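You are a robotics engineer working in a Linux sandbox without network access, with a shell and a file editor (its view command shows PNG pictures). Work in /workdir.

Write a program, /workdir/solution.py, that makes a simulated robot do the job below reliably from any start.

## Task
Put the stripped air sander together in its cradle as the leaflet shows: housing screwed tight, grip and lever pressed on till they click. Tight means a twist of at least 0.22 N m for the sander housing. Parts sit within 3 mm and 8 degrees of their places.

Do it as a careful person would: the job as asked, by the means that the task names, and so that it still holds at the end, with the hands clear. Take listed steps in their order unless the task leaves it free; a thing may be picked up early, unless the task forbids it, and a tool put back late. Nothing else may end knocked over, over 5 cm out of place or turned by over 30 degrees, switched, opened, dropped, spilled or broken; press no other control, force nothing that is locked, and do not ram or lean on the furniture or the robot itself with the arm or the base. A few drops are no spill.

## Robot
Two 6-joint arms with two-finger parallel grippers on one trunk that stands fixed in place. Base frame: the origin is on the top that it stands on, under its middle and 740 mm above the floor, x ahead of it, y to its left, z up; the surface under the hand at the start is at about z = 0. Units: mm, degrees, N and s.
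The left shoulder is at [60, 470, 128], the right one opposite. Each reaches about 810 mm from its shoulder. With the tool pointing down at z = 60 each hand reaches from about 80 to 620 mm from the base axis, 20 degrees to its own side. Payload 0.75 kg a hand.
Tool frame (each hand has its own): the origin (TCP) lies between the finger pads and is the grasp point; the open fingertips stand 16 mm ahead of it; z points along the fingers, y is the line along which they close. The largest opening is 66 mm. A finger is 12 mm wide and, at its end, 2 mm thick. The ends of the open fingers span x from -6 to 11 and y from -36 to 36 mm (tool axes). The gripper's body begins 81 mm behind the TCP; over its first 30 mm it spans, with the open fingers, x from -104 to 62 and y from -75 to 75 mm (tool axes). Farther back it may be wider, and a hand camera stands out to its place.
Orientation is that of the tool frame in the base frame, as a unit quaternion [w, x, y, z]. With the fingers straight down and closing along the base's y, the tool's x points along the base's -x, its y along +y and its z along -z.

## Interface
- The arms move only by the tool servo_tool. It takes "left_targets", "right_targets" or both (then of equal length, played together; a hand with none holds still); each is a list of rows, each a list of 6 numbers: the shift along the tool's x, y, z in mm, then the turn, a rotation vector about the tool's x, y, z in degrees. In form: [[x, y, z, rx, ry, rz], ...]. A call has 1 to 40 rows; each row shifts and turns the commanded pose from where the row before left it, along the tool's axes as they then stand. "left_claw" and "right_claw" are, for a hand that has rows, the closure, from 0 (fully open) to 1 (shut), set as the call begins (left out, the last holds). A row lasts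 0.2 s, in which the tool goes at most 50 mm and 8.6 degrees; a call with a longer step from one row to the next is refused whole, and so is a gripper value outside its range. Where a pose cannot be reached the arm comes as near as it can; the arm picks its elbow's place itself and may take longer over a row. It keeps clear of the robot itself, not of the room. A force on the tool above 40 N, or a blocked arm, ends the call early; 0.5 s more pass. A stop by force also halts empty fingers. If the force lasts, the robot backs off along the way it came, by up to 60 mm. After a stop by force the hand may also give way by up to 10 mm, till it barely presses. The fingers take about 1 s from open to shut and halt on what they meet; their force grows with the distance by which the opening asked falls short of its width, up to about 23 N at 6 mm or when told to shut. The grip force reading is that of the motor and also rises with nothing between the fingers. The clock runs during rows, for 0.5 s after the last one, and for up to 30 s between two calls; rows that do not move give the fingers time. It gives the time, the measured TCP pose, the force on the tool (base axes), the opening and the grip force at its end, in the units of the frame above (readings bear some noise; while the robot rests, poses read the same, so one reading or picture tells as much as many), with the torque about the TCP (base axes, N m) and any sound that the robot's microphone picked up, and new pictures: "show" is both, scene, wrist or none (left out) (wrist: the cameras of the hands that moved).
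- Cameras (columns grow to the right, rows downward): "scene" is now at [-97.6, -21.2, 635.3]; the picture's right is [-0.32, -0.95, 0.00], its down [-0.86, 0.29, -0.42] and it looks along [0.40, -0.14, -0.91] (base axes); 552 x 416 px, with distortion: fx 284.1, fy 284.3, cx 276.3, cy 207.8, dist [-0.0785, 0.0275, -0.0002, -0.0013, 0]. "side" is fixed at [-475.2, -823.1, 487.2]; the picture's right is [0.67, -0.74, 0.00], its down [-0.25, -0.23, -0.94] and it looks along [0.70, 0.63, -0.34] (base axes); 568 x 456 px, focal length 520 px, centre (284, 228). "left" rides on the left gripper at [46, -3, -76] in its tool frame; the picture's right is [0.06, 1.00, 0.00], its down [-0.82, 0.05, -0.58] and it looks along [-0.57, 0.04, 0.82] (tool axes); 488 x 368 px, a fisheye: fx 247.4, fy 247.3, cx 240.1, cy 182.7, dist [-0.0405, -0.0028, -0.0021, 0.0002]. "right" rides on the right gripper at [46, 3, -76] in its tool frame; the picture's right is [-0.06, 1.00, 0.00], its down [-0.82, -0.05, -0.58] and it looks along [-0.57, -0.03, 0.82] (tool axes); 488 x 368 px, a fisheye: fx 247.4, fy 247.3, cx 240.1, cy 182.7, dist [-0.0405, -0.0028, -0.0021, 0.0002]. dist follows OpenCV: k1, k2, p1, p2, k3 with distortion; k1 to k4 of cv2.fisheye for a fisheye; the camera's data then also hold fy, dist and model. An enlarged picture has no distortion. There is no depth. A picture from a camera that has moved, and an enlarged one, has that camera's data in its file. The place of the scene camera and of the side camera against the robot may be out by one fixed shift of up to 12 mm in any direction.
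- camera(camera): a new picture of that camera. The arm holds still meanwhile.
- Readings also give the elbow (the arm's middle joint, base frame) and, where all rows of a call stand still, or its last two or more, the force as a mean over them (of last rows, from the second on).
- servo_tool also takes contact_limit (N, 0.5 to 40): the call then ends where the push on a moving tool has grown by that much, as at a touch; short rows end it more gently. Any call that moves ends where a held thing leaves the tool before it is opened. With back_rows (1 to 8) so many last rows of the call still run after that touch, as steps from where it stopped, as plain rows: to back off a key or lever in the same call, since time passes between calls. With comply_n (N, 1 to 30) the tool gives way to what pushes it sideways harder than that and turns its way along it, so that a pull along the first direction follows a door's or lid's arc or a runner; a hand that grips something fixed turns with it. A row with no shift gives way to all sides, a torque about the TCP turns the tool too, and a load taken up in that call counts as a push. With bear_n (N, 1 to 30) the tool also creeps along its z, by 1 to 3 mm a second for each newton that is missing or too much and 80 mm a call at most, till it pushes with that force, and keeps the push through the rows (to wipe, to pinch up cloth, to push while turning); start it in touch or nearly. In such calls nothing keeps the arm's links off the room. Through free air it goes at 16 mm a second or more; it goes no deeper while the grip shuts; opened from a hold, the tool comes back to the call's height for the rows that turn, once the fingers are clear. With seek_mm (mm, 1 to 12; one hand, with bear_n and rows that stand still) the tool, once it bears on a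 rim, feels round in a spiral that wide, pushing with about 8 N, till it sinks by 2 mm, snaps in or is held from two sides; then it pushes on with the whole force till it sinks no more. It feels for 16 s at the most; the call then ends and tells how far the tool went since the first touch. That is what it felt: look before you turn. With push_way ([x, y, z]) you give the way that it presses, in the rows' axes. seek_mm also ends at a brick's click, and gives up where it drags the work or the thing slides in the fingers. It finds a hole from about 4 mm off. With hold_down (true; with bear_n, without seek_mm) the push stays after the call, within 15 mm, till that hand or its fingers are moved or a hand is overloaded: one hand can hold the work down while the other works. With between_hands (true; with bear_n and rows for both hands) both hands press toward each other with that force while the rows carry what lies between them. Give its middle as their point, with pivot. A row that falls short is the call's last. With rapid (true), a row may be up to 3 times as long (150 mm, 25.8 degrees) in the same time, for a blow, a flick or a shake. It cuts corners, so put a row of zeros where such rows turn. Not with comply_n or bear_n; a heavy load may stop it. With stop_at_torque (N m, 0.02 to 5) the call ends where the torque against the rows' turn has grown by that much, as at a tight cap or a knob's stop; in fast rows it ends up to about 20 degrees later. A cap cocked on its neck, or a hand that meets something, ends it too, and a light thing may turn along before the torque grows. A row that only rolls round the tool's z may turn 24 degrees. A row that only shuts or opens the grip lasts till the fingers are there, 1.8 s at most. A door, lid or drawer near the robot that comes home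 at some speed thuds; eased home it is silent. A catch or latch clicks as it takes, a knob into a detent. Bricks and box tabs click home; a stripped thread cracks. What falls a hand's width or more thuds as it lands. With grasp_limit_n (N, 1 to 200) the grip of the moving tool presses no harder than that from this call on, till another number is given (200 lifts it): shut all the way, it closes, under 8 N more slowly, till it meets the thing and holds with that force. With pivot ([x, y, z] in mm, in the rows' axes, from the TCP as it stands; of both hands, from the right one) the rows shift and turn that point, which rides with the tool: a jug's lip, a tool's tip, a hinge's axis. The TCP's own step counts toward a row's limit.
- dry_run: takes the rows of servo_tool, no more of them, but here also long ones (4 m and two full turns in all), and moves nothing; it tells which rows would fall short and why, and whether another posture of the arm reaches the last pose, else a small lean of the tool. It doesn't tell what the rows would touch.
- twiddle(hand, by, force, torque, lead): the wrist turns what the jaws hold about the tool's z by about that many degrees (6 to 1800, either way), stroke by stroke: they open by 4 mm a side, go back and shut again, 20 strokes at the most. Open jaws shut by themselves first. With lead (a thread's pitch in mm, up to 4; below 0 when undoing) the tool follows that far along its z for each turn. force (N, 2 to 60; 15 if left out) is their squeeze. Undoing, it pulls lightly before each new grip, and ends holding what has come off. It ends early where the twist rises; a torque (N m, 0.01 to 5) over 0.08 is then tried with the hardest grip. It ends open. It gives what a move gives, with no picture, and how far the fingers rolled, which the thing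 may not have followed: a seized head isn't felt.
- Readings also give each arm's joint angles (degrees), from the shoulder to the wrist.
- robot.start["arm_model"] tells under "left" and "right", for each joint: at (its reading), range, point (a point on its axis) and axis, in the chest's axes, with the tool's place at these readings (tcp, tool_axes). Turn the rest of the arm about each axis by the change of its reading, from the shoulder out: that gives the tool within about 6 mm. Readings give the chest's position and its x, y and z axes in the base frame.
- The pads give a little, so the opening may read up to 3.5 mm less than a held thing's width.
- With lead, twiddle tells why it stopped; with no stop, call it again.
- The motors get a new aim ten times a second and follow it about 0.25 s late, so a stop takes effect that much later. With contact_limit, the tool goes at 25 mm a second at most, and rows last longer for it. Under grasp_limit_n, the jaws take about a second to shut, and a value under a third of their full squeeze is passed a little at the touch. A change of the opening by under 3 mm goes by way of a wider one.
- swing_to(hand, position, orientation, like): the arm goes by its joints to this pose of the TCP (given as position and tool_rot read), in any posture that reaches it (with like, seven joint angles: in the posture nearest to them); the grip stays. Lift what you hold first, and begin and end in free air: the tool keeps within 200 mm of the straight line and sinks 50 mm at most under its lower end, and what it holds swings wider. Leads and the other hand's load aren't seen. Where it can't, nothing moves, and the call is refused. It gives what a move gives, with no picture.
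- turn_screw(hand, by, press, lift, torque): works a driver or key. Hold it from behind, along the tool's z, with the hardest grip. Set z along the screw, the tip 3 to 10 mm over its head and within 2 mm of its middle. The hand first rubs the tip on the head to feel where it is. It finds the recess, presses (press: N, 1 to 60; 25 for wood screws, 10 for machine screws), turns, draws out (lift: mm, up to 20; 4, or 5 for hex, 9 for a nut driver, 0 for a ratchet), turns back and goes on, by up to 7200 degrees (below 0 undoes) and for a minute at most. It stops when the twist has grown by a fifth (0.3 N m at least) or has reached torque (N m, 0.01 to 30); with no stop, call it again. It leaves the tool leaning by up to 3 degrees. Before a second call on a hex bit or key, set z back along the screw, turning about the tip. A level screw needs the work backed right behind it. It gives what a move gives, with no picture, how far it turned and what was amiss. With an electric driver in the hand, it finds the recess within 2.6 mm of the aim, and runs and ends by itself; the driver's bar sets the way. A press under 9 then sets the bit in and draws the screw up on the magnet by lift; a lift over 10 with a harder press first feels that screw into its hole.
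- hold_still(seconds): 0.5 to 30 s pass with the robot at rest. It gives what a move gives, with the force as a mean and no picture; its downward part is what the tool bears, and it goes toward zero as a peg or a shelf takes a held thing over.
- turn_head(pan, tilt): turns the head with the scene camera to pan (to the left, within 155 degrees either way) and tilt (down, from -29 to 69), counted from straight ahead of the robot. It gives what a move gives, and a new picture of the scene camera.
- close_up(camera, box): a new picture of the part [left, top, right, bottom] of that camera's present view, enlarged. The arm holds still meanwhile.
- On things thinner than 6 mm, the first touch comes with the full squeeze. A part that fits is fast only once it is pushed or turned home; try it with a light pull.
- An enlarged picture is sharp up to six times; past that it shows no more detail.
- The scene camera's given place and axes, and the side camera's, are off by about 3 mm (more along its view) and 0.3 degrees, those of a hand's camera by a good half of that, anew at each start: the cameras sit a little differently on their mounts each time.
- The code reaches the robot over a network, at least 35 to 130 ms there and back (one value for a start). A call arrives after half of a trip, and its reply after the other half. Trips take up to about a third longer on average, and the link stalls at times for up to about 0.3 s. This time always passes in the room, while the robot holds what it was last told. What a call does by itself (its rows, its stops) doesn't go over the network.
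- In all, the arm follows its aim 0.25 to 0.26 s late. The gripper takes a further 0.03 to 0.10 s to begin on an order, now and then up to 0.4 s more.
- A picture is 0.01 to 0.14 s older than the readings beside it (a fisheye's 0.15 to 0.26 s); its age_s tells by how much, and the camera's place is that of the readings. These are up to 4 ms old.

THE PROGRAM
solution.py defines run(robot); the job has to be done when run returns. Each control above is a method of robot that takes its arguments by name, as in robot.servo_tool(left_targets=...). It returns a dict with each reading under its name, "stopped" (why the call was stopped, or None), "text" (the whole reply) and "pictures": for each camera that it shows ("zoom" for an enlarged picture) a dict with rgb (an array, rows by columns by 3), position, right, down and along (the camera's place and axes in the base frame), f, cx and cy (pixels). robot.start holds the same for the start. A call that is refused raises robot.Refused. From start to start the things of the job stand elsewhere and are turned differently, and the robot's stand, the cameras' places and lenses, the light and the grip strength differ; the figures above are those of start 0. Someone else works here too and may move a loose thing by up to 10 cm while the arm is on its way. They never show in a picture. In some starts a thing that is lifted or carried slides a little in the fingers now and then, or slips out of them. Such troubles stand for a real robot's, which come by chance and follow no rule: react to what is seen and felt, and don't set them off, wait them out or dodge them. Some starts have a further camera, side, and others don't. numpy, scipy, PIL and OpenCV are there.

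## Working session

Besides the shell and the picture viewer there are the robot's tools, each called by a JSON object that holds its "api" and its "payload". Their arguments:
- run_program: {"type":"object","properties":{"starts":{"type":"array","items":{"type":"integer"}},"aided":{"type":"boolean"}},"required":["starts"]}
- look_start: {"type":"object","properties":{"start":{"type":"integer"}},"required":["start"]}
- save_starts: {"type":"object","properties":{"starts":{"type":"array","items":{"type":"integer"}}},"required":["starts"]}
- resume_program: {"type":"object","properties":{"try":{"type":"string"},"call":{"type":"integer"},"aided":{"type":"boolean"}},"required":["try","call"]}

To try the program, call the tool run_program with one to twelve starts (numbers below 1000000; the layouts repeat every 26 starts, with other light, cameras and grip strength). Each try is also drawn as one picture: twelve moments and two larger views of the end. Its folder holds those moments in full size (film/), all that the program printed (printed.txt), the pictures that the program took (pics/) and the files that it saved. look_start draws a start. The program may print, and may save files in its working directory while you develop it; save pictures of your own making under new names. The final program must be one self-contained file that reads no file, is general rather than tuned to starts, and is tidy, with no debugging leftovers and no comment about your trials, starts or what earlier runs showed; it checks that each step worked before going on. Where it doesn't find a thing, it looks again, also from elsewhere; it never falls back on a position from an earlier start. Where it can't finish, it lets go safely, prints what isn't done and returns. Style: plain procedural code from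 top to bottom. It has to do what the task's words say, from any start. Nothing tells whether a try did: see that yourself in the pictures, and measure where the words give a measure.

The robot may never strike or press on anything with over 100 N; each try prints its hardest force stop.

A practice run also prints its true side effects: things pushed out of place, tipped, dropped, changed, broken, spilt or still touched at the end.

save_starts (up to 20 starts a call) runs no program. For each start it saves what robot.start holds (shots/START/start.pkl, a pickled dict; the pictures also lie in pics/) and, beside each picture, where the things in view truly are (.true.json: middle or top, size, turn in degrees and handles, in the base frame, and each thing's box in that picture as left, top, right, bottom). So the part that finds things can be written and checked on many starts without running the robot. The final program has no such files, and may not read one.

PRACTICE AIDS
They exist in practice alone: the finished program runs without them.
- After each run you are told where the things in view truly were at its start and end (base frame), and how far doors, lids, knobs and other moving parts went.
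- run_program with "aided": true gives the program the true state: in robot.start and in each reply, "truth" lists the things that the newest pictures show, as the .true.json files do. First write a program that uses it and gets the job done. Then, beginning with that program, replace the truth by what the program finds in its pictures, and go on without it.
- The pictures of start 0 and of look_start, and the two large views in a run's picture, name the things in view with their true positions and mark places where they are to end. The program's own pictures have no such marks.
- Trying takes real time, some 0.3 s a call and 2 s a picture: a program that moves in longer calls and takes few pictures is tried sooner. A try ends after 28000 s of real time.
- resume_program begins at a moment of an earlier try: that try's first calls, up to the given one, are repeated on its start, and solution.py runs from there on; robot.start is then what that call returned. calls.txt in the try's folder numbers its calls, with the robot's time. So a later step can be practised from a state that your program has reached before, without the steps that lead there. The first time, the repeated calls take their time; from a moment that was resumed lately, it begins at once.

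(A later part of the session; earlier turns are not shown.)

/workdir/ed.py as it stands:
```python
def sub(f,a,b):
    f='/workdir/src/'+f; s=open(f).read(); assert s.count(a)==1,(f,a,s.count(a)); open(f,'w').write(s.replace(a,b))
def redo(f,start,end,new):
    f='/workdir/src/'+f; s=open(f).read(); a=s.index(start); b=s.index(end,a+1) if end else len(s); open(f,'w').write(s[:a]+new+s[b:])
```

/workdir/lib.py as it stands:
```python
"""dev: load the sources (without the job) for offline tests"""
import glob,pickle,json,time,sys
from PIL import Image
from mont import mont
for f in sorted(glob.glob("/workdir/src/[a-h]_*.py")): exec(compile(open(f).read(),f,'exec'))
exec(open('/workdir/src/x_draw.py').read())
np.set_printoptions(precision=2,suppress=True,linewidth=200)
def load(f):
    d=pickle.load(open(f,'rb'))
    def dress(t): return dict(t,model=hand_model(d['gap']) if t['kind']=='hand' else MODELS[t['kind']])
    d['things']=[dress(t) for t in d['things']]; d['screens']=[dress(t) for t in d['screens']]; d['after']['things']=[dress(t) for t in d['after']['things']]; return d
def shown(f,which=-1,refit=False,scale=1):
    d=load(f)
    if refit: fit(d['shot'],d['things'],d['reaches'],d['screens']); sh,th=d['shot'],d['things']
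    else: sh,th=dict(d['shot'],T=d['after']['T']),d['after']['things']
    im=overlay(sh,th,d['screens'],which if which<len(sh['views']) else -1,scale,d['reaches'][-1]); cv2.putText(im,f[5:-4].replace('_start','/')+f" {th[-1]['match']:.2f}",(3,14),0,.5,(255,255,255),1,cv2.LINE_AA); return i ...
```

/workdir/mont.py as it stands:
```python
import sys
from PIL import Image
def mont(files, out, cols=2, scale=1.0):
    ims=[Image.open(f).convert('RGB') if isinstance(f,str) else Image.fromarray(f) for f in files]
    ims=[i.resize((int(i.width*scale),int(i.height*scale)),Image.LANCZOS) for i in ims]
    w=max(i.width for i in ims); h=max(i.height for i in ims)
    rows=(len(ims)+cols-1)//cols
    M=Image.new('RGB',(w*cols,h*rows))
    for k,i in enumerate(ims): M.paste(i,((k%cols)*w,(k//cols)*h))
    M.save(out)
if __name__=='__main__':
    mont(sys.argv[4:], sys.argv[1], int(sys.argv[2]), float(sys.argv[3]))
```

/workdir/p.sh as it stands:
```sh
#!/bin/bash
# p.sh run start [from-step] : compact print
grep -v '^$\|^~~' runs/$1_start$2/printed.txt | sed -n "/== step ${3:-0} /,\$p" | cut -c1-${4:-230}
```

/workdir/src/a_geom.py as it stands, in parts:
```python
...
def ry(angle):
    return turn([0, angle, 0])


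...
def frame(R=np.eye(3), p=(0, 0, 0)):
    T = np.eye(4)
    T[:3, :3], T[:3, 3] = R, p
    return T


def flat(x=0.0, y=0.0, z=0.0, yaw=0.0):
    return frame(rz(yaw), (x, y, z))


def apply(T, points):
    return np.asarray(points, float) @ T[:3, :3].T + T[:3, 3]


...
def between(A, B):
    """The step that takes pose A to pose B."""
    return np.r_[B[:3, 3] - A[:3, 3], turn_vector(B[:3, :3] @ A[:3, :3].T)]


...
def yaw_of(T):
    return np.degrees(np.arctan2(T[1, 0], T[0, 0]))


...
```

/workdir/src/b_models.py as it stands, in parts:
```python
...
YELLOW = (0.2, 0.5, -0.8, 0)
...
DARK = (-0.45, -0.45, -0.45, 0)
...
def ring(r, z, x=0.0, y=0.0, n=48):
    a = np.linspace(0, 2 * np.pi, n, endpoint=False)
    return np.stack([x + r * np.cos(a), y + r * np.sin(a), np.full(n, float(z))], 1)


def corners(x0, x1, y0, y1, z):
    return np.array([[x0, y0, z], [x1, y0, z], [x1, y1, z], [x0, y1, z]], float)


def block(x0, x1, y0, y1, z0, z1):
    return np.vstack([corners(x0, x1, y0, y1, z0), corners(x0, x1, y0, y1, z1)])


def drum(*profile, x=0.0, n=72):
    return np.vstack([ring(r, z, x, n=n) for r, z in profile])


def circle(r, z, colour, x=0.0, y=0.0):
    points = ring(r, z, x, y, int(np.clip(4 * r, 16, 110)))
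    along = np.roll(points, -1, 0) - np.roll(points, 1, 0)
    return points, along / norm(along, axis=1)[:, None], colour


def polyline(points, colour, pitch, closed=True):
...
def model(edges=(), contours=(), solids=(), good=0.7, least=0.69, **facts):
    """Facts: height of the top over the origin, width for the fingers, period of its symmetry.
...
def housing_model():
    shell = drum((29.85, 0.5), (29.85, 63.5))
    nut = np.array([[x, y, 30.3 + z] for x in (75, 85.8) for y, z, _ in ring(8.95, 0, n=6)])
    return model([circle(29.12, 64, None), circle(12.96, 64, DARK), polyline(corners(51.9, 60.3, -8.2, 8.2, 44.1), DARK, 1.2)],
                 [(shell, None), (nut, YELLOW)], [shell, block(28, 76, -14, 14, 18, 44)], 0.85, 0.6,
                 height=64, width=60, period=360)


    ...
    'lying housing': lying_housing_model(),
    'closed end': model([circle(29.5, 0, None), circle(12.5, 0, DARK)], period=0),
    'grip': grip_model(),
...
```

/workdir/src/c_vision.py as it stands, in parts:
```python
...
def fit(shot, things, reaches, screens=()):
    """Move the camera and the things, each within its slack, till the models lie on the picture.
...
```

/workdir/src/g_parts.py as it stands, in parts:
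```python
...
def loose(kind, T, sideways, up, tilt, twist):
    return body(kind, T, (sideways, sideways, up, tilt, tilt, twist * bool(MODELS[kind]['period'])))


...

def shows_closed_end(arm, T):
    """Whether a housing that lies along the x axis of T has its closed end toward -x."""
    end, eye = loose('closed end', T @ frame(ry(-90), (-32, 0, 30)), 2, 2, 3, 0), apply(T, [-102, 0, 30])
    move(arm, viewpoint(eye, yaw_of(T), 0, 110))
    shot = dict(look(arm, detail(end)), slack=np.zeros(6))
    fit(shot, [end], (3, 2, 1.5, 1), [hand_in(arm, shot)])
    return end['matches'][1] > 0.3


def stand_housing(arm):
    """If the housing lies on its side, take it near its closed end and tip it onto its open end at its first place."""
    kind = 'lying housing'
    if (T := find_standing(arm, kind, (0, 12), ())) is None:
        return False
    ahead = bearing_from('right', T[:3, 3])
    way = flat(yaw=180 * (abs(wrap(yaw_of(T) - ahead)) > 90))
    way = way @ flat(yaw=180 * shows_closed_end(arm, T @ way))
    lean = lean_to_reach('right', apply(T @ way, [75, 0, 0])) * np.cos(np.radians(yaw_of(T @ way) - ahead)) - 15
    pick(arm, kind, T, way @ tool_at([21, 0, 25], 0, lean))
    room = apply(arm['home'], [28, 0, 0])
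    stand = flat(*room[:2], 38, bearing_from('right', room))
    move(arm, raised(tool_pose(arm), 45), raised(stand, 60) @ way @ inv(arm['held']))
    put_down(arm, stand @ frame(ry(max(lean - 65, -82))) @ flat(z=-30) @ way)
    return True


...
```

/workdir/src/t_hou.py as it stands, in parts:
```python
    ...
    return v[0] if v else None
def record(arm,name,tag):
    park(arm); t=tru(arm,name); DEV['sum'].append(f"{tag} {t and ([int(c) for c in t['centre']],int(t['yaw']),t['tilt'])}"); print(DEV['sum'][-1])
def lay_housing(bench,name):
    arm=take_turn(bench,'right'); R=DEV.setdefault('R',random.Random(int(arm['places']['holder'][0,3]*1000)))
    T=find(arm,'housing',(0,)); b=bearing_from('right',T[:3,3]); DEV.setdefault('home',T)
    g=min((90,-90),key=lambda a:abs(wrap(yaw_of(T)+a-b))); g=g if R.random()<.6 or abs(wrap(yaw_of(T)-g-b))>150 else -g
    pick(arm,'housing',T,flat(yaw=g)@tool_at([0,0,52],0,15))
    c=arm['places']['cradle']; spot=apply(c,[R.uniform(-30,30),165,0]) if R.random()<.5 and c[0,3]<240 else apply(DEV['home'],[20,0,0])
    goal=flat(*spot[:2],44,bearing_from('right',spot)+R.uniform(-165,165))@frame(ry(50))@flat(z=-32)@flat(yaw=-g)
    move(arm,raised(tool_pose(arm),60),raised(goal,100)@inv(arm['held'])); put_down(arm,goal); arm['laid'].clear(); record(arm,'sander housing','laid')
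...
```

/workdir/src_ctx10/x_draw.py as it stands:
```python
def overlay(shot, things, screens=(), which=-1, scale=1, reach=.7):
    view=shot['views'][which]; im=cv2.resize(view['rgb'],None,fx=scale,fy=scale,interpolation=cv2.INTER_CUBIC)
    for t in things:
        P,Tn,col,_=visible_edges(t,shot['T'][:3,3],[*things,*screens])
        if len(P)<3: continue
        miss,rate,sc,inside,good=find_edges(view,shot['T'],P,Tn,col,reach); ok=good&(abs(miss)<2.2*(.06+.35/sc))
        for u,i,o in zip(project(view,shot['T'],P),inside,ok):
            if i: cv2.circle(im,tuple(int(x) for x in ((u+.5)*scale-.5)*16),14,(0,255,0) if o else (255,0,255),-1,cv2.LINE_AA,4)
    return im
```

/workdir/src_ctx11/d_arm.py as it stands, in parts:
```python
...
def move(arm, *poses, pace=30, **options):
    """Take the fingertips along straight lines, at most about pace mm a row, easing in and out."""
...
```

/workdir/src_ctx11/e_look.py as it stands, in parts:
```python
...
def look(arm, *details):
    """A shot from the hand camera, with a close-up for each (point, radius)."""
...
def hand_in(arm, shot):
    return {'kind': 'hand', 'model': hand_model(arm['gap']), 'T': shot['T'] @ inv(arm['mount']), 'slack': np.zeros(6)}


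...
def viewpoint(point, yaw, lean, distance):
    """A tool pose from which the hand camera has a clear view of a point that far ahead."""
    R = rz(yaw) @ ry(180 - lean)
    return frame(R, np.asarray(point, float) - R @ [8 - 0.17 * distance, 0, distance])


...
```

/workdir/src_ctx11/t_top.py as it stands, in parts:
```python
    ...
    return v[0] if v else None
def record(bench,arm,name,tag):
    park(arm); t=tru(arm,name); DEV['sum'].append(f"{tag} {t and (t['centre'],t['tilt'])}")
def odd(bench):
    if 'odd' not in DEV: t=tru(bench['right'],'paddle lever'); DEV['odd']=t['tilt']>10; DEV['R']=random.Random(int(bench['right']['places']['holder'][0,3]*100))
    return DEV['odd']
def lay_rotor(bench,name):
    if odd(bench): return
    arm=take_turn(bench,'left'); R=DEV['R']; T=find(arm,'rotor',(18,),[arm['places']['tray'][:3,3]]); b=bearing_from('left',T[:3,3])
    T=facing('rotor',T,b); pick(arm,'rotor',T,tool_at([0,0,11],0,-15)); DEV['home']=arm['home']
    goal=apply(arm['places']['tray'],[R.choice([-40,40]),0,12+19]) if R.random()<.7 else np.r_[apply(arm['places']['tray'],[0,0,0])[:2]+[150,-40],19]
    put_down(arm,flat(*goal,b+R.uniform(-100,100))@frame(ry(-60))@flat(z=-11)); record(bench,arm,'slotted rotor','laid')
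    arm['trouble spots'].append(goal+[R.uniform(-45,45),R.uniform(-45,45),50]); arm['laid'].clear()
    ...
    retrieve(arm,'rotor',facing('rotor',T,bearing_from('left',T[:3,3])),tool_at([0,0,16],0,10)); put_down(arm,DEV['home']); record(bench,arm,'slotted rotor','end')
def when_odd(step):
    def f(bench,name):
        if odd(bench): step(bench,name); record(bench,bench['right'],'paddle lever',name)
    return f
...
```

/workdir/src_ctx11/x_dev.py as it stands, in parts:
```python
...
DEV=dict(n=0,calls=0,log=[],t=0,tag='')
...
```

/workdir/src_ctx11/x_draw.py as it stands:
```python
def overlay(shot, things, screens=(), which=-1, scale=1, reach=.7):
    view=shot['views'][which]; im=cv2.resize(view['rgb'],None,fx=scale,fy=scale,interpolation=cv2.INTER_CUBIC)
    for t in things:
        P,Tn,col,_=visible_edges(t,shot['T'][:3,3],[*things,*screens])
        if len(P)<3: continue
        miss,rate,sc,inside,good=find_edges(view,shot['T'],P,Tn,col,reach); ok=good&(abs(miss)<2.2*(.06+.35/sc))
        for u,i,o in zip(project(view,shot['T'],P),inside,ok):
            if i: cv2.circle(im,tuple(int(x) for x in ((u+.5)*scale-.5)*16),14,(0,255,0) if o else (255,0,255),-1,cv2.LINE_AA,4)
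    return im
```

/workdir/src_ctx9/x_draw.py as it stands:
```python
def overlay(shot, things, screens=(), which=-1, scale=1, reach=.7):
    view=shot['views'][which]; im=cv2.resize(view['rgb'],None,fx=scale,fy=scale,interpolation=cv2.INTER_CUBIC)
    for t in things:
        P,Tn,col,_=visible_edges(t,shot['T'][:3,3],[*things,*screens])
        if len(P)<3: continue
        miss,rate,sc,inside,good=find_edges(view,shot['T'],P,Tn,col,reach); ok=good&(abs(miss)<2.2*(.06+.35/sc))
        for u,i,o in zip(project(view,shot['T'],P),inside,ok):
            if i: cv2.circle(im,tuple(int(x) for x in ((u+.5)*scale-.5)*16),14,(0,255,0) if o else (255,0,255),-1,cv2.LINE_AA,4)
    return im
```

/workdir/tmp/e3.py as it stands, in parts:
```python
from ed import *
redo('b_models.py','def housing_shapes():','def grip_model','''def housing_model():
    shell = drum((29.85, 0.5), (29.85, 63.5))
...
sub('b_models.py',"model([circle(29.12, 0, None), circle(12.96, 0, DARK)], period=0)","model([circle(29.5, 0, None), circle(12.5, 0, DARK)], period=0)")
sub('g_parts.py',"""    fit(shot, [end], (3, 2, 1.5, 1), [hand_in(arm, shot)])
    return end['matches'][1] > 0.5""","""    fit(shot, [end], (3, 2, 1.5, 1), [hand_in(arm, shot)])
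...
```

{"api": "run_program", "payload": {"starts": [0,2,4,8,18,22], "aided": true}}

```text
start 0: the program ran to its end; ended at 188 s after 127 calls; force stops 0; side effects: none; picture: runs/054_start0/film.png
truly, at the start (base frame, mm): ball bearing middle [185.0, 88.0, 22.0], turned -105.0 degrees; ball bearing middle [205.0, 165.0, 22.0], turned -105.0 degrees; bronze end plate middle [226.0, 242.0, 23.0], turned -75.0 degrees; motor cylinder middle [283.0, 145.0, 29.0], turned -80.0 degrees; slotted rotor middle [262.0, 67.0, 29.0], turned -95.0 degrees; bronze end plate middle [303.0, 222.0, 23.0], turned -145.0 degrees; rotor vane middle [94.0, -171.0, 21.0], turned -122.0 degrees; sander housing middle [336.0, -309.0, 32.0], turned -68.0 degrees; palm grip middle [340.0, -458.0, 24.0], turned -84.0 degrees; paddle lever middle [272.0, -464.0, 36.0], turned -84.0 degrees; lever rest middle [310.0, -461.0, 28.0], turned -84.0 degrees; leaflet middle [550.0, -410.0, 133.0], turned -100.0 degrees; sander foot middle [220.0, -87.0, 47.0], turned -90.0 degrees; vane holder middle [60.0, -225.0, 9.0], turned -122.0 degrees
truly, at the end (base frame, mm): ball bearing middle [185.0, 88.0, 22.0], turned -105.0 degrees; ball bearing middle [205.0, 165.0, 22.0], turned -105.0 degrees; bronze end plate middle [226.0, 242.0, 23.0], turned -75.0 degrees; motor cylinder middle [283.0, 145.0, 29.0], turned -80.0 degrees; slotted rotor middle [262.0, 67.0, 29.0], turned -95.0 degrees; bronze end plate middle [303.0, 222.0, 23.0], turned -145.0 degrees; rotor vane middle [94.0, -171.0, 21.0], turned -122.0 degrees; rotor vane middle [77.0, -198.0, 21.0], turned -122.0 degrees; rotor vane middle [60.0, -225.0, 21.0], turned -122.0 degrees; sander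 housing middle [323.0, -288.0, 32.0], turned 108.0 degrees; palm grip middle [340.0, -458.0, 24.0], turned -84.0 degrees; paddle lever middle [272.0, -464.0, 36.0], turned -84.0 degrees; lever rest middle [310.0, -461.0, 28.0], turned -84.0 degrees; leaflet middle [550.0, -410.0, 133.0], turned -100.0 degrees; motor parts board middle [244.0, 155.0, 9.0], turned -105.0 degrees
                                                                                                                                                                                                                                                                                                                                                                                                                                                                                                                                                                                                                                                                                                                                                                                                                                                                                                                                                                                                                                                                                                                                                                                                                                                                                                                                                                                                                                                                                                                                                                                                                                                                                                                                                                                                                                                                                                                                                                                                                                                                                                   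                                                                                                                                                                                                                                                                                                   
real 314 | laid ([304, -307, 24], 171, 90) | end ([323, -288, 32], 108, 180) | FAILED RuntimeError('enough') [('try_step', 1780), ('try_step', 1701), ('try_step', 1653), ('limited', 1699)]

start 2: the program ran to its end; ended at 304 s after 212 calls; force stops 0; side effects: none; picture: runs/054_start2/film.png
truly, at the start (base frame, mm): ball bearing middle [243.0, 101.0, 22.0], turned -101.0 degrees; ball bearing middle [258.0, 180.0, 22.0], turned -101.0 degrees; bronze end plate middle [273.0, 258.0, 23.0], turned -71.0 degrees; motor cylinder middle [337.0, 165.0, 29.0], turned -76.0 degrees; slotted rotor middle [322.0, 86.0, 29.0], turned -91.0 degrees; bronze end plate middle [352.0, 243.0, 23.0], turned -141.0 degrees; rotor vane middle [210.0, -234.0, 21.0], turned -99.0 degrees; rotor vane middle [205.0, -266.0, 21.0], turned -99.0 degrees; rotor vane middle [201.0, -298.0, 21.0], turned -99.0 degrees; rotor vane middle [196.0, -329.0, 21.0], turned -99.0 degrees; rotor vane middle [191.0, -361.0, 21.0], turned -99.0 degrees; sander housing middle [397.0, -249.0, 32.0], turned -112.0 degrees; palm grip middle [404.0, -448.0, 24.0], turned -78.0 degrees; paddle lever middle [338.0, -461.0, 36.0], turned -78.0 degrees; lever rest middle [375.0, -454.0, 28.0], turned -78.0 degrees; leaflet middle [583.0, -495.0, 133.0], turned -83.0 degrees
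truly, at the end (base frame, mm): ball bearing middle [243.0, 101.0, 22.0], turned -101.0 degrees; ball bearing middle [258.0, 180.0, 22.0], turned -101.0 degrees; bronze end plate middle [273.0, 258.0, 23.0], turned -71.0 degrees; motor cylinder middle [337.0, 165.0, 29.0], turned -76.0 degrees; slotted rotor middle [322.0, 86.0, 29.0], turned -91.0 degrees; bronze end plate middle [352.0, 243.0, 23.0], turned -141.0 degrees; rotor vane middle [210.0, -234.0, 21.0], turned -99.0 degrees; rotor vane middle [205.0, -266.0, 21.0], turned -99.0 degrees; rotor vane middle [201.0, -298.0, 21.0], turned -99.0 degrees; rotor vane middle [196.0, -329.0, 21.0], turned -99.0 degrees; rotor vane middle [191.0, -361.0, 21.0], turned -99.0 degrees; sander housing middle [416.0, -271.0, 32.0], turned -46.0 degrees; palm grip middle [404.0, -448.0, 24.0], turned -78.0 degrees; paddle lever middle [338.0, -461.0, 36.0], turned -78.0 degrees; lever rest middle [375.0, -454.0, 28.0], turned -78.0 degrees; leaflet middle [583.0, -495.0, 133.0], turned -83.0 degrees
                                                                                                                                                                                                                                                                                                                                                                                                                                                                                                                                                                                                                                                                                                                                                                                                                                                                                                                                                                                                                                                                                                                                                                                                                                                                                                                                                                                       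                                                                                                                                                                                                                                                                                                                                                                                                                                                                                                                                                                                                                                                                                                                                                                                                                                                                                                                                                                                                                                                               
real 498 | laid ([384, -265, 24], -141, 90) | end ([416, -270, 32], -44, 0) | laid ([431, -248, 24], 17, 90) | end ([416, -271, 32], -46, 0)

start 4: the program ran to its end; ended at 325 s after 233 calls; force stops 0; side effects: none; picture: runs/054_start4/film.png
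truly, at the start (base frame, mm): ball bearing middle [284.0, 137.0, 22.0], turned -80.0 degrees; ball bearing middle [270.0, 216.0, 22.0], turned -80.0 degrees; bronze end plate middle [256.0, 295.0, 23.0], turned -50.0 degrees; motor cylinder middle [349.0, 230.0, 29.0], turned -55.0 degrees; slotted rotor middle [363.0, 151.0, 29.0], turned -70.0 degrees; bronze end plate middle [335.0, 309.0, 23.0], turned -120.0 degrees; rotor vane middle [178.0, -194.0, 21.0], turned -96.0 degrees; rotor vane middle [175.0, -226.0, 21.0], turned -96.0 degrees; rotor vane middle [171.0, -258.0, 21.0], turned -96.0 degrees; rotor vane middle [168.0, -290.0, 21.0], turned -96.0 degrees; rotor vane middle [165.0, -321.0, 21.0], turned -96.0 degrees; sander housing middle [313.0, -280.0, 32.0], turned -84.0 degrees; palm grip middle [280.0, -482.0, 24.0], turned -125.0 degrees; paddle lever middle [224.0, -443.0, 36.0], turned -125.0 degrees; vane holder middle [171.0, -258.0, 9.0], turned -96.0 degrees; leaflet middle [513.0, -427.0, 133.0], turned -98.0 degrees
truly, at the end (base frame, mm): ball bearing middle [284.0, 137.0, 22.0], turned -80.0 degrees; ball bearing middle [270.0, 216.0, 22.0], turned -80.0 degrees; bronze end plate middle [256.0, 295.0, 23.0], turned -50.0 degrees; motor cylinder middle [349.0, 230.0, 29.0], turned -55.0 degrees; slotted rotor middle [363.0, 151.0, 29.0], turned -70.0 degrees; bronze end plate middle [335.0, 309.0, 23.0], turned -120.0 degrees; rotor vane middle [178.0, -194.0, 21.0], turned -96.0 degrees; rotor vane middle [175.0, -226.0, 21.0], turned -96.0 degrees; rotor vane middle [171.0, -258.0, 21.0], turned -96.0 degrees; rotor vane middle [168.0, -290.0, 21.0], turned -96.0 degrees; rotor vane middle [165.0, -321.0, 21.0], turned -96.0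 degrees; sander housing middle [331.0, -300.0, 32.0], turned -42.0 degrees; palm grip middle [280.0, -482.0, 24.0], turned -125.0 degrees; paddle lever middle [224.0, -443.0, 36.0], turned -125.0 degrees; lever rest middle [255.0, -465.0, 28.0], turned -125.0 degrees; leaflet middle [513.0, -427.0, 133.0], turned -98.0 degrees
                                                                                                                                                                                                                                                                                                                                                                                                                                                                                                                                                                                                                                                                                                                                                                                                                                                                                                                                                                                                                                                                                                                                                                                                                                                                                                                                                                                                                                                                                                                                                                                                                                                                                                                                                                                                                                                                                                                                                                                                                                                                                                                                                      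                                                                                                                                                                                                                                               
real 513 | lay c57: the housing is no longer where it was | laid ([295, -303, 24], -110, 90) | end ([332, -301, 32], -43, 0) | laid ([337, -263, 24], 11, 90) | end ([331, -300, 32], -42, 0)

start 8: the program ran to its end; ended at 372 s after 270 calls; force stops 0; side effects: none; picture: runs/054_start8/film.png
truly, at the start (base frame, mm): ball bearing middle [134.0, 99.0, 22.0], turned -77.0 degrees; ball bearing middle [115.0, 177.0, 22.0], turned -77.0 degrees; bronze end plate middle [96.0, 255.0, 23.0], turned -47.0 degrees; motor cylinder middle [193.0, 196.0, 29.0], turned -52.0 degrees; slotted rotor middle [212.0, 118.0, 29.0], turned -67.0 degrees; bronze end plate middle [174.0, 273.0, 23.0], turned -117.0 degrees; sander housing middle [357.0, -234.0, 32.0], turned -92.0 degrees; palm grip middle [341.0, -493.0, 24.0], turned -78.0 degrees; paddle lever middle [275.0, -506.0, 36.0], turned -78.0 degrees; leaflet middle [546.0, -435.0, 133.0], turned -88.0 degrees; lever rest middle [312.0, -499.0, 28.0], turned -78.0 degrees; vane holder middle [94.0, -235.0, 9.0], turned -101.0 degrees
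truly, at the end (base frame, mm): ball bearing middle [134.0, 99.0, 22.0], turned -77.0 degrees; ball bearing middle [115.0, 177.0, 22.0], turned -77.0 degrees; bronze end plate middle [96.0, 255.0, 23.0], turned -47.0 degrees; motor cylinder middle [193.0, 196.0, 29.0], turned -52.0 degrees; slotted rotor middle [212.0, 118.0, 29.0], turned -67.0 degrees; bronze end plate middle [174.0, 273.0, 23.0], turned -117.0 degrees; rotor vane middle [107.0, -172.0, 21.0], turned -101.0 degrees; rotor vane middle [101.0, -204.0, 21.0], turned -101.0 degrees; rotor vane middle [94.0, -235.0, 21.0], turned -101.0 degrees; rotor vane middle [88.0, -266.0, 21.0], turned -101.0 degrees; rotor vane middle [82.0, -298.0, 21.0], turned -101.0 degrees; sander housing middle [378.0, -254.0, 32.0], turned -41.0 degrees; palm grip middle [341.0, -493.0, 24.0], turned -78.0 degrees; paddle lever middle [275.0, -506.0, 36.0], turned -78.0 degrees; lever rest middle [312.0, -499.0, 28.0], turned -78.0 degrees; leaflet middle [546.0, -435.0, 133.0], turned -88.0 degrees
                                                                                                                                                                                                                                                                                                                                                                                                                                                                                                                                                                                                                                                                                                                                                                                                                                                                                                                                                                                                                                                                                                                                                                                                                                                                                                                                                                                        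                                                                                                                                                                                                                                                                                                                                                                                                                                                                                                                                                                                                                                                                                                                                                                                                                                                                                                                                                                                                                          
real 589 | lay c86: cannot find the housing | laid ([383, -221, 24], -15, 90) | end ([377, -253, 32], -39, 0) | laid ([353, -253, 24], -132, 90) | end ([378, -254, 32], -41, 0)

start 18: the program ran to its end; ended at 319 s after 213 calls; force stops 0; side effects: none; picture: runs/054_start18/film.png
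truly, at the start (base frame, mm): ball bearing middle [320.0, 139.0, 22.0], turned -64.0 degrees; ball bearing middle [285.0, 210.0, 22.0], turned -64.0 degrees; bronze end plate middle [250.0, 282.0, 23.0], turned -34.0 degrees; motor cylinder middle [356.0, 246.0, 29.0], turned -39.0 degrees; slotted rotor middle [392.0, 174.0, 29.0], turned -54.0 degrees; bronze end plate middle [321.0, 317.0, 23.0], turned -104.0 degrees; rotor vane middle [178.0, -172.0, 21.0], turned -98.0 degrees; rotor vane middle [174.0, -204.0, 21.0], turned -98.0 degrees; rotor vane middle [170.0, -235.0, 21.0], turned -98.0 degrees; rotor vane middle [165.0, -267.0, 21.0], turned -98.0 degrees; rotor vane middle [161.0, -299.0, 21.0], turned -98.0 degrees; sander housing middle [286.0, -203.0, 32.0], turned -99.0 degrees; palm grip middle [392.0, -419.0, 24.0], turned -79.0 degrees; paddle lever middle [325.0, -431.0, 36.0], turned -79.0 degrees; sander foot middle [270.0, -38.0, 47.0], turned -90.0 degrees; motor parts board middle [321.0, 228.0, 9.0], turned -64.0 degrees
truly, at the end (base frame, mm): ball bearing middle [320.0, 139.0, 22.0], turned -64.0 degrees; ball bearing middle [285.0, 210.0, 22.0], turned -64.0 degrees; bronze end plate middle [250.0, 282.0, 23.0], turned -34.0 degrees; motor cylinder middle [356.0, 246.0, 29.0], turned -39.0 degrees; slotted rotor middle [392.0, 174.0, 29.0], turned -54.0 degrees; bronze end plate middle [321.0, 317.0, 23.0], turned -104.0 degrees; rotor vane middle [178.0, -172.0, 21.0], turned -98.0 degrees; rotor vane middle [174.0, -204.0, 21.0], turned -98.0 degrees; rotor vane middle [170.0, -235.0, 21.0], turned -98.0 degrees; rotor vane middle [165.0, -267.0, 21.0], turned -98.0 degrees; rotor vane middle [161.0, -299.0, 21.0], turned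 -98.0 degrees; sander housing middle [311.0, -222.0, 32.0], turned -32.0 degrees; palm grip middle [392.0, -419.0, 24.0], turned -79.0 degrees; paddle lever middle [325.0, -431.0, 36.0], turned -79.0 degrees; lever rest middle [362.0, -425.0, 28.0], turned -79.0 degrees; motor parts board middle [321.0, 228.0, 9.0], turned -64.0 degrees
                                                                                                                                                                                                                                                                                                                                                                                                                                                                                                                                                                                                                                                                                                                                                                                                                                                                                                                                                                                                                                                                                                                                                                                                                                                                                                                                                                                                                                                                                                                                                                                                                                                                                                                                                                                                                                                                                                                                                                                                                                                                                                                                            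                                                                                                                                                                                                                                                                                                      
real 505 | laid ([250, -219, 24], -132, 90) | end ([268, -186, 32], 126, 0) | laid ([283, -227, 24], -118, 90) | end ([311, -222, 32], -32, 180)

start 22: the program ran to its end; ended at 187 s after 131 calls; force stops 0; side effects: none; picture: runs/054_start22/film.png
truly, at the start (base frame, mm): ball bearing middle [148.0, 124.0, 22.0], turned -114.0 degrees; ball bearing middle [180.0, 197.0, 22.0], turned -114.0 degrees; bronze end plate middle [213.0, 271.0, 23.0], turned -84.0 degrees; motor cylinder middle [254.0, 165.0, 29.0], turned -89.0 degrees; slotted rotor middle [221.0, 92.0, 29.0], turned -104.0 degrees; bronze end plate middle [286.0, 238.0, 23.0], turned -154.0 degrees; sander housing middle [307.0, -292.0, 32.0], turned -71.0 degrees; palm grip middle [386.0, -497.0, 24.0], turned -77.0 degrees; paddle lever middle [319.0, -511.0, 36.0], turned -77.0 degrees; sander foot middle [270.0, -88.0, 47.0], turned -90.0 degrees; leaflet middle [615.0, -480.0, 133.0], turned -92.0 degrees; lever rest middle [356.0, -504.0, 28.0], turned -77.0 degrees; motor parts board middle [217.0, 181.0, 9.0], turned -114.0 degrees; vane holder middle [76.0, -167.0, 9.0], turned -79.0 degrees
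truly, at the end (base frame, mm): ball bearing middle [148.0, 124.0, 22.0], turned -114.0 degrees; ball bearing middle [180.0, 197.0, 22.0], turned -114.0 degrees; bronze end plate middle [213.0, 271.0, 23.0], turned -84.0 degrees; motor cylinder middle [254.0, 165.0, 29.0], turned -89.0 degrees; slotted rotor middle [221.0, 92.0, 29.0], turned -104.0 degrees; bronze end plate middle [286.0, 238.0, 23.0], turned -154.0 degrees; rotor vane middle [70.0, -135.0, 21.0], turned -79.0 degrees; rotor vane middle [76.0, -167.0, 21.0], turned -79.0 degrees; rotor vane middle [83.0, -198.0, 21.0], turned -79.0 degrees; rotor vane middle [89.0, -230.0, 21.0], turned -79.0 degrees; sander housing middle [302.0, -266.0, 32.0], turned 116.0 degrees; palm grip middle [386.0, -497.0, 24.0], turned -77.0 degrees; paddle lever middle [319.0, -511.0, 36.0], turned -77.0 degrees; lever rest middle [356.0, -504.0, 28.0], turned -77.0 degrees; motor parts board middle [217.0, 181.0, 9.0], turned -114.0 degrees; leaflet middle [615.0, -480.0, 133.0], turned -92.0 degrees
                                                                                                                                                                                                                                                                                                                                                                                                                                                                                                                                                                                                                                                                                                                                                                                                                                                                                                                                                                                                                                                                                                                                                                                                                                                                                                                                                                                    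                                                                                                                                                                                                                                                                                                                                                                                                                                                                                                                                                                                                                                                                                                                                                                                                                                                                                                                                                                                                                  
real 307 | laid ([298, -259, 24], 103, 90) | end ([302, -266, 32], 116, 180) | FAILED RuntimeError('enough') [('try_step', 1780), ('try_step', 1701), ('try_step', 1653), ('limited', 1699)]
```

```bash
cd /workdir && cat > tmp/lh6.py <<'E'
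from lib import *
fs=sorted(glob.glob('runs/05[34]*/f*_closedend.pkl')); mont([shown(f) for f in fs],'tmp/a.png',4,.8)
for name,M in (('12.96',model([circle(29.12,0,None),circle(12.96,0,DARK)],period=0)),('12/-1',model([circle(29.5,0,None),circle(12,-1,DARK)],period=0)),('12.96 any',model([circle(29.5,0,None),circle(12.96,0,None)],period=0)),('only 12.96',model([circle(12.96,0,DARK),circle(12.96,0,DARK)],period=0)),('only 12/-1',model([circle(12,-1,DARK),circle(12,-1,DARK)],period=0)),('bore',model([circle(29.5,0,None),circle(26,-1,DARK)],period=0))):
    r=[]
    for f in fs:
        d=load(f); t=dict(d['things'][0],model=M); fit(d['shot'],[t],d['reaches'],d['screens']); r.append(t['matches'][1])
    print(f'{name:12}',np.array(r))
print([f[5:-14] for f in fs])
E
PYTHONPATH=$PYTHONPATH:. python3 tmp/lh6.py; ./p.sh 054 8 1 150 | head -24;  grep -h "<servo\|<swing" runs/054*/printed.txt | cut -c1-200
```

```text
12.96        [0.   0.53 0.25 0.   0.43 0.   0.   0.45 0.02 0.   0.   0.  ]
12/-1        [0.   0.83 0.69 0.   0.88 0.   0.   0.98 0.   0.   0.   0.  ]
12.96 any    [0.   0.73 0.59 0.   0.69 0.   0.   0.71 0.02 0.   0.   0.  ]
only 12.96   [0.   0.67 0.49 0.   0.49 0.   0.   0.55 0.1  0.   0.   0.02]
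only 12/-1   [0.   1.   0.94 0.   0.96 0.   0.   1.   0.04 0.   0.   0.  ]
bore         [1.   0.15 0.15 0.59 0.15 0.57 0.99 0.   0.67 1.   1.   0.61]
['053_start16/f031', '053_start2/f019', '054_start0/f019', '054_start18/f019', '054_start18/f024', '054_start2/f019', '054_start2/f024', '054_start22/f019', '054_start4/f031', '054_start4/f036', '054_start8/f054', '054_start8/f059']
== step 1 at call 40 t 48.9
   [f016_housing c54]  housing m0.59/416 [ 1.32 -0.69 -0.38  0.    0.   -2.15]
   [f017_housing c54]  housing m0.24/424 [ 1.18 -0.11 -0.    0.    0.    0.34]
   [f018_housing c57]  housing m0.28/435 [-0.66  0.92  0.07  0.    0.   -0.7 ]
   [f019_housing c57]  housing m0.25/435 [-0.4  -1.41  0.01  0.    0.   -0.65]
   [f020_housing c57]  housing m0.22/429 [-0.48 -0.84 -0.01  0.    0.    4.1 ]
   [f021_housing c60]  housing m0.17/424 [ 0.16  0.35 -0.03  0.    0.   -0.5 ]
   [f022_housing c60]  housing m0.15/417 [-0.06  0.18  0.04  0.    0.   -0.74]
   [f023_housing c60]  housing m0.16/336 [-0.63  0.58 -0.    0.    0.    0.53]
   [f024_housing c63]  housing m0.19/419 [-0.07 -0.09 -0.02  0.    0.   -1.37]
   [f025_housing c63]  housing m0.12/416 [-1.16 -0.28  0.01  0.    0.    0.82]
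   [f026_housing c63]  housing m0.26/393 [3.13 0.24 0.07 0.   0.   3.13]
   [f027_lyinghousing c77]  lying housing m0.26/301 [ 0.09 -2.98  0.02  0.    0.   -1.29]
   [f028_lyinghousing c77]  lying housing m0.19/300 [ 1.99  0.2  -0.01  0.    0.   -1.46]
   [f029_lyinghousing c77]  lying housing m0.25/301 [-0.04 -0.76 -0.01  0.    0.    0.77]
   [f030_lyinghousing c77]  lying housing m0.29/300 [ 2.18 -0.38  0.02  0.    0.   -3.46]
   [f031_lyinghousing c77]  lying housing m0.19/301 [-0.74 -0.22  0.    0.    0.    0.74]
   [f032_lyinghousing c77]  lying housing m0.25/301 [-1.33 -0.88 -0.    0.    0.    1.57]
   [f033_lyinghousing c80]  lying housing m0.20/314 [1.63 0.91 0.05 0.   0.   1.55]
   [f034_lyinghousing c80]  lying housing m0.19/302 [1.32 1.57 0.06 0.   0.   6.67]
   [f035_lyinghousing c80]  lying housing m0.37/292 [1.44 0.15 0.   0.   0.   0.12]
   [f036_lyinghousing c80]  lying housing m0.21/314 [-0.17  1.03  0.01  0.    0.    3.27]
   [f037_lyinghousing c80]  lying housing m0.21/304 [-0.91  2.2   0.02  0.    0.    3.9 ]
   [f038_lyinghousing c80]  lying housing m0.17/282 [ 1.4  -0.24  0.    0.    0.   -0.03]
   <servo_tool c129> | right hand out of reach, approached as far as the arm can: row 5 (row 5: the arm can't take that pose from this posture; short by 18.0 mm and 2.0 degrees)
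   <servo_tool c147> | right hand out of reach, approached as far as the arm can: row 4 (row 4: the arm can't take that pose from this posture; short by 5.0 mm and 0.0 degrees)
   <servo_tool c231> | right hand out of reach, approached as far as the arm can: row 5 (row 5: the arm can't take that pose from this posture; short by 21.0 mm and 1.0 degrees)
   <servo_tool c128> | right hand out of reach, approached as far as the arm can: row 3 (row 3: joint 5 at its end (1 is at the shoulder); short by 5.0 mm and 0.0 degrees)
```

View /workdir/tmp/a.png

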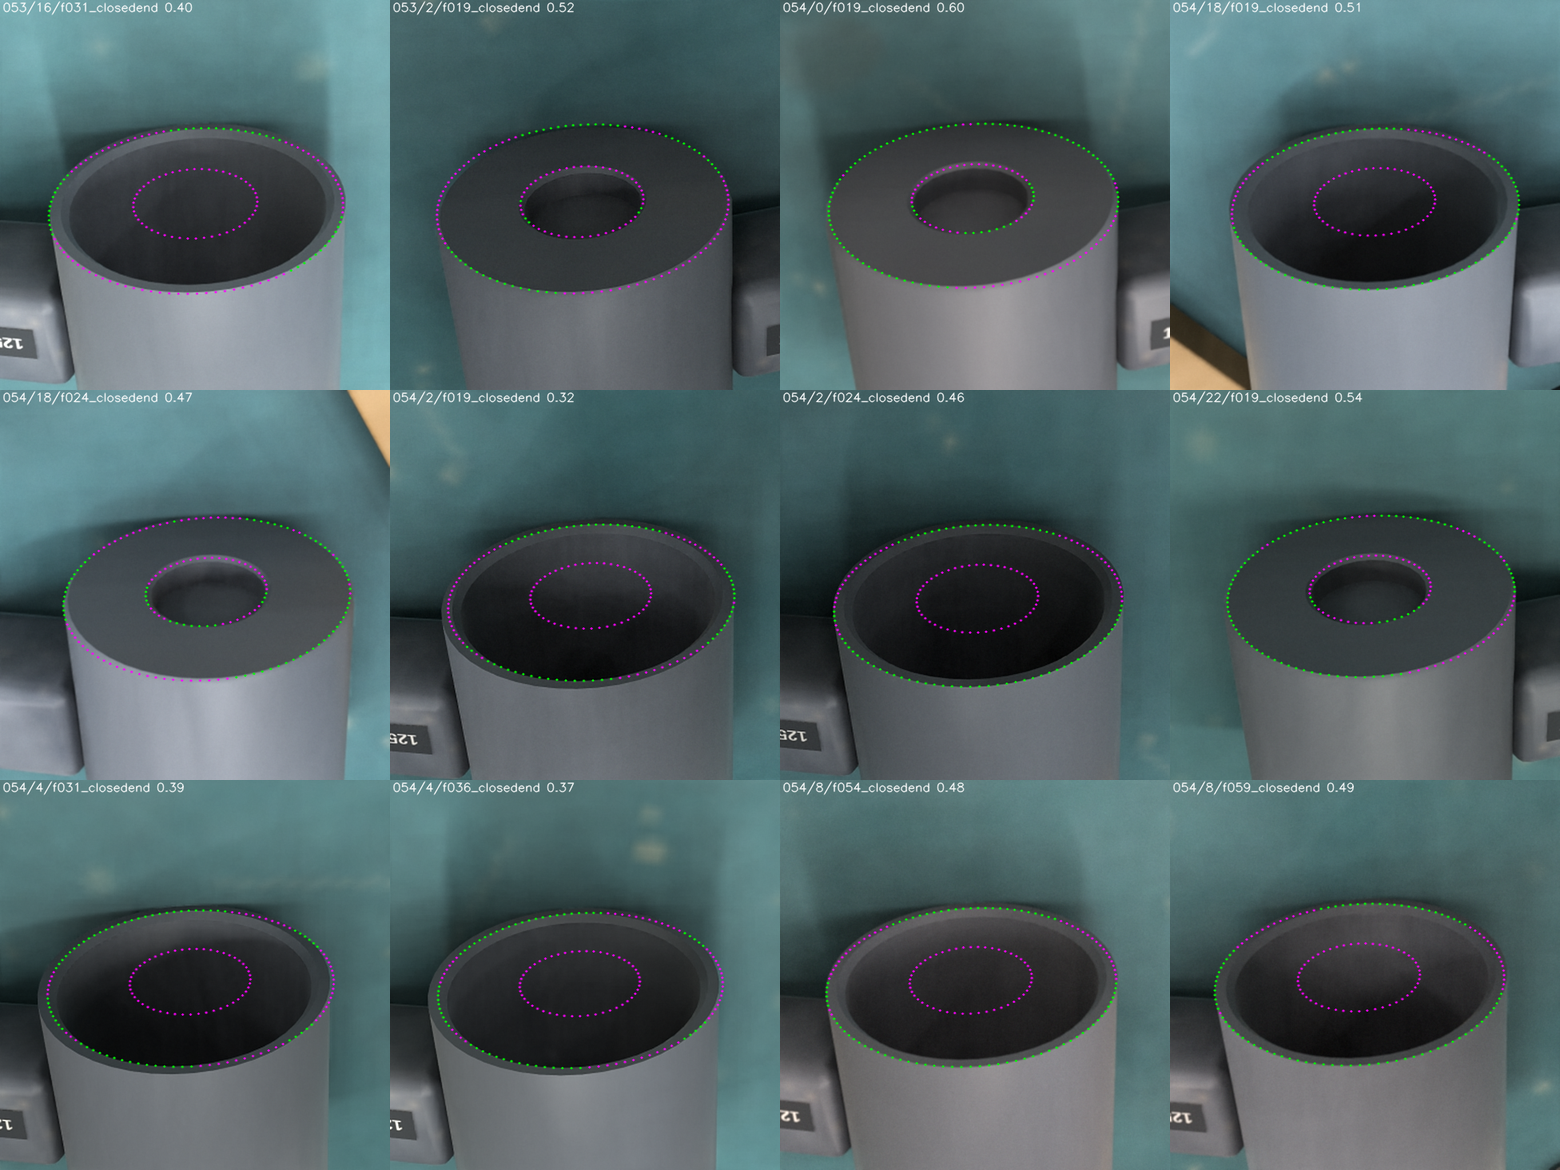

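```bash
cd /workdir && cat > tmp/e4.py <<'E'
from ed import *
sub('b_models.py',"model([circle(29.5, 0, None), circle(12.5, 0, DARK)], period=0)","model([circle(12, -1, DARK)], period=0)")
redo('g_parts.py','def shows_closed_end','def stand_housing','''def shows_closed_end(arm, T):
    """Whether a housing that lies along the x axis of T has its closed end, with the recess for the grip, toward -x."""
    end = loose('closed end', T @ frame(ry(-90), (-32, 0, 30)), 2, 2, 3, 0)
    move(arm, viewpoint(apply(T, [-102, 0, 30]), yaw_of(T), 0, 110))
    shot = dict(look(arm, (end['T'][:3, 3], 40)), slack=np.zeros(6))
    fit(shot, [end], (3, 2, 1.5, 1), [hand_in(arm, shot)])
    return end['match'] > 0.5


''')
E
PYTHONPATH=$PYTHONPATH:. python3 tmp/e4.py; cat > tmp/lh7.py <<'E'
from lib import *
import random,os
fs=sorted(glob.glob('runs/0[3-5]*/f*_housing.pkl')); random.Random(0).shuffle(fs); D=[load('runs/054_start8/f016_housing.pkl')]; N=[]
for f in fs:
    try: d=load(f)
    except Exception: continue
    m=d['after']['things'][-1]['match']
    if m>.55 and len(D)<140: D.append(d)
    elif m<.55 and len(N)<100: N.append(d)
    if len(D)>=140: break
def mk(r,z,top):
    shell = drum((29.85, 0.5), (29.85, 63.5)); nut = np.array([[x, y, 30.3 + z] for x in (75, 85.8) for y, z, _ in ring(8.95, 0, n=6)])
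    return model([circle(29.12, 64, None), circle(r, z, DARK), polyline(corners(51.9, 60.3, -8.2, 8.2, 44.1), DARK, 1.2)],[(shell, None), (nut, YELLOW)], [shell, block(28, 76, -14, 14, 18, 44)], 0.85, 0.6,height=64, width=60, period=360)
base=None
for par in ((12.96,64,0),(12,63,0),(12.2,63.2,0),(12.5,63.5,0)):
    M=mk(*par); R=[]; Ts=[]
    for d in D+N:
        t=dict(d['things'][-1],model=M); fit(dict(d['shot']),[t],d['reaches'],d['screens']); R.append([t['match'],*t['matches'][:5],t['seen']]); Ts.append(t['T'])
    R=np.array(R); n=len(D); base=base or Ts; dd=np.array([between(a,b) for a,b in zip(base,Ts)])[:n]
    print(par,'start8',R[0].round(2),'pct',np.percentile(R[:n,0],[2,10,50]),'edges',R[:n,1:].mean(0),'false',np.sort(R[n:,0])[-3:],'shift',dd.mean(0),dd.std(0))
mont([shown('runs/054_start8/f016_housing.pkl',scale=1.5)],'tmp/a.png',1,1)
E
PYTHONPATH=$PYTHONPATH:. python3 tmp/lh7.py
```

```text
(12.96, 64, 0) start8 [  0.59   0.99   0.47   0.9    0.38   0.3  416.  ] pct [0.6  0.74 0.85] edges [  0.88   0.7    0.88   0.84   0.73 378.39] false [0.49 0.51 0.52] shift [0. 0. 0. 0. 0. 0.] [0. 0. 0. 0. 0. 0.]
(12, 63, 0) start8 [  0.63   1.     0.81   0.66   0.46   0.24 413.  ] pct [0.65 0.74 0.86] edges [  0.86   0.7    0.88   0.85   0.75 375.71] false [0.47 0.49 0.56] shift [-0.01  0.02 -0.07  0.05 -0.01  0.01] [0.1  0.21 0.08 0.32 0.07 0.14]
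(12.2, 63.2, 0) start8 [  0.65   1.     1.     0.61   0.47   0.25 413.  ] pct [0.66 0.73 0.85] edges [  0.84   0.71   0.88   0.86   0.75 375.7 ] false [0.46 0.5  0.51] shift [-0.02  0.02 -0.13  0.06 -0.03  0.03] [0.17 0.19 0.12 0.28 0.18 0.13]
(12.5, 63.5, 0) start8 [  0.61   1.     0.8    0.51   0.45   0.25 415.  ] pct [0.61 0.7  0.81] edges [  0.86   0.42   0.86   0.85   0.74 377.4 ] false [0.46 0.5  0.51] shift [-0.   -0.01 -0.07  0.03 -0.02  0.01] [0.14 0.1  0.07 0.11 0.14 0.11]
```

View /workdir/tmp/a.png

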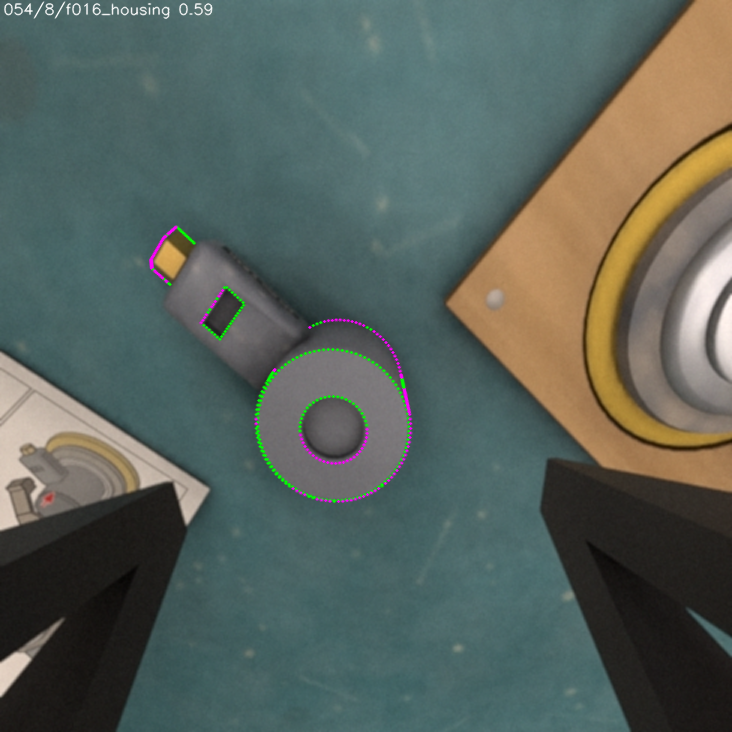

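```bash
cd /workdir && cat > tmp/e5.py <<'E'
from ed import *
sub('b_models.py',"circle(12.96, 64, DARK)","circle(12.1, 63.1, DARK)")
sub('b_models.py',"model([circle(12, -1, DARK)], period=0)","model([circle(12.1, -0.9, DARK)], period=0)")
sub('g_parts.py',"""@ flat(z=-30) @ way)
""","""@ flat(z=-30) @ way)
    del arm['laid'][kind]
""")
s=open('src/t_hou.py').read(); t=open('src/t_top.py').read()
rot=t[t.index('def lay_rotor'):t.index('def when_odd')].replace("    if odd(bench): return\n","").replace("record(bench,arm,","record(arm,").replace("R=DEV['R']","R=random.Random(int(arm['places']['tray'][0,3]*100))").replace("DEV['home']","DEV['rhome']")
s=s[:s.index('STEPS=')]+rot+'''def real(step):
    def f(bench,name):
        if name=='housing' and bench['right']['home'] is None: bench['right'].update(home=DEV['home'],brought=name)
        step(bench,name); record(bench['right'],'sander housing',name)
    return f
STEPS=[STEPS[0],('lay rotor',lay_rotor),('fetch rotor',fetch_rotor),('lay',lay_housing)]+[(s[0],real(s[1])) for s in STEPS if 'housing' in s[0]]
def try_step(bench,name,step,*details,inner=try_step):
    def limited(*a):
        if sum(' c' in s and ':' in s for s in DEV['sum'])>=3: raise RuntimeError('enough')
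        return step(*a)
    if 'rotor' in name and bench['left']['places']['cradle'][1,3]>-70: return True
    return inner(bench,name,limited,*details)
'''
s=s.replace("if R.random()<.5 and c[0,3]<240","if c[0,3]<240")
open('src/t_hou2.py','w').write(s)
E
PYTHONPATH=$PYTHONPATH:. python3 tmp/e5.py; python3 build.py src/t_hou2.py
```

```text
1810 lines
```

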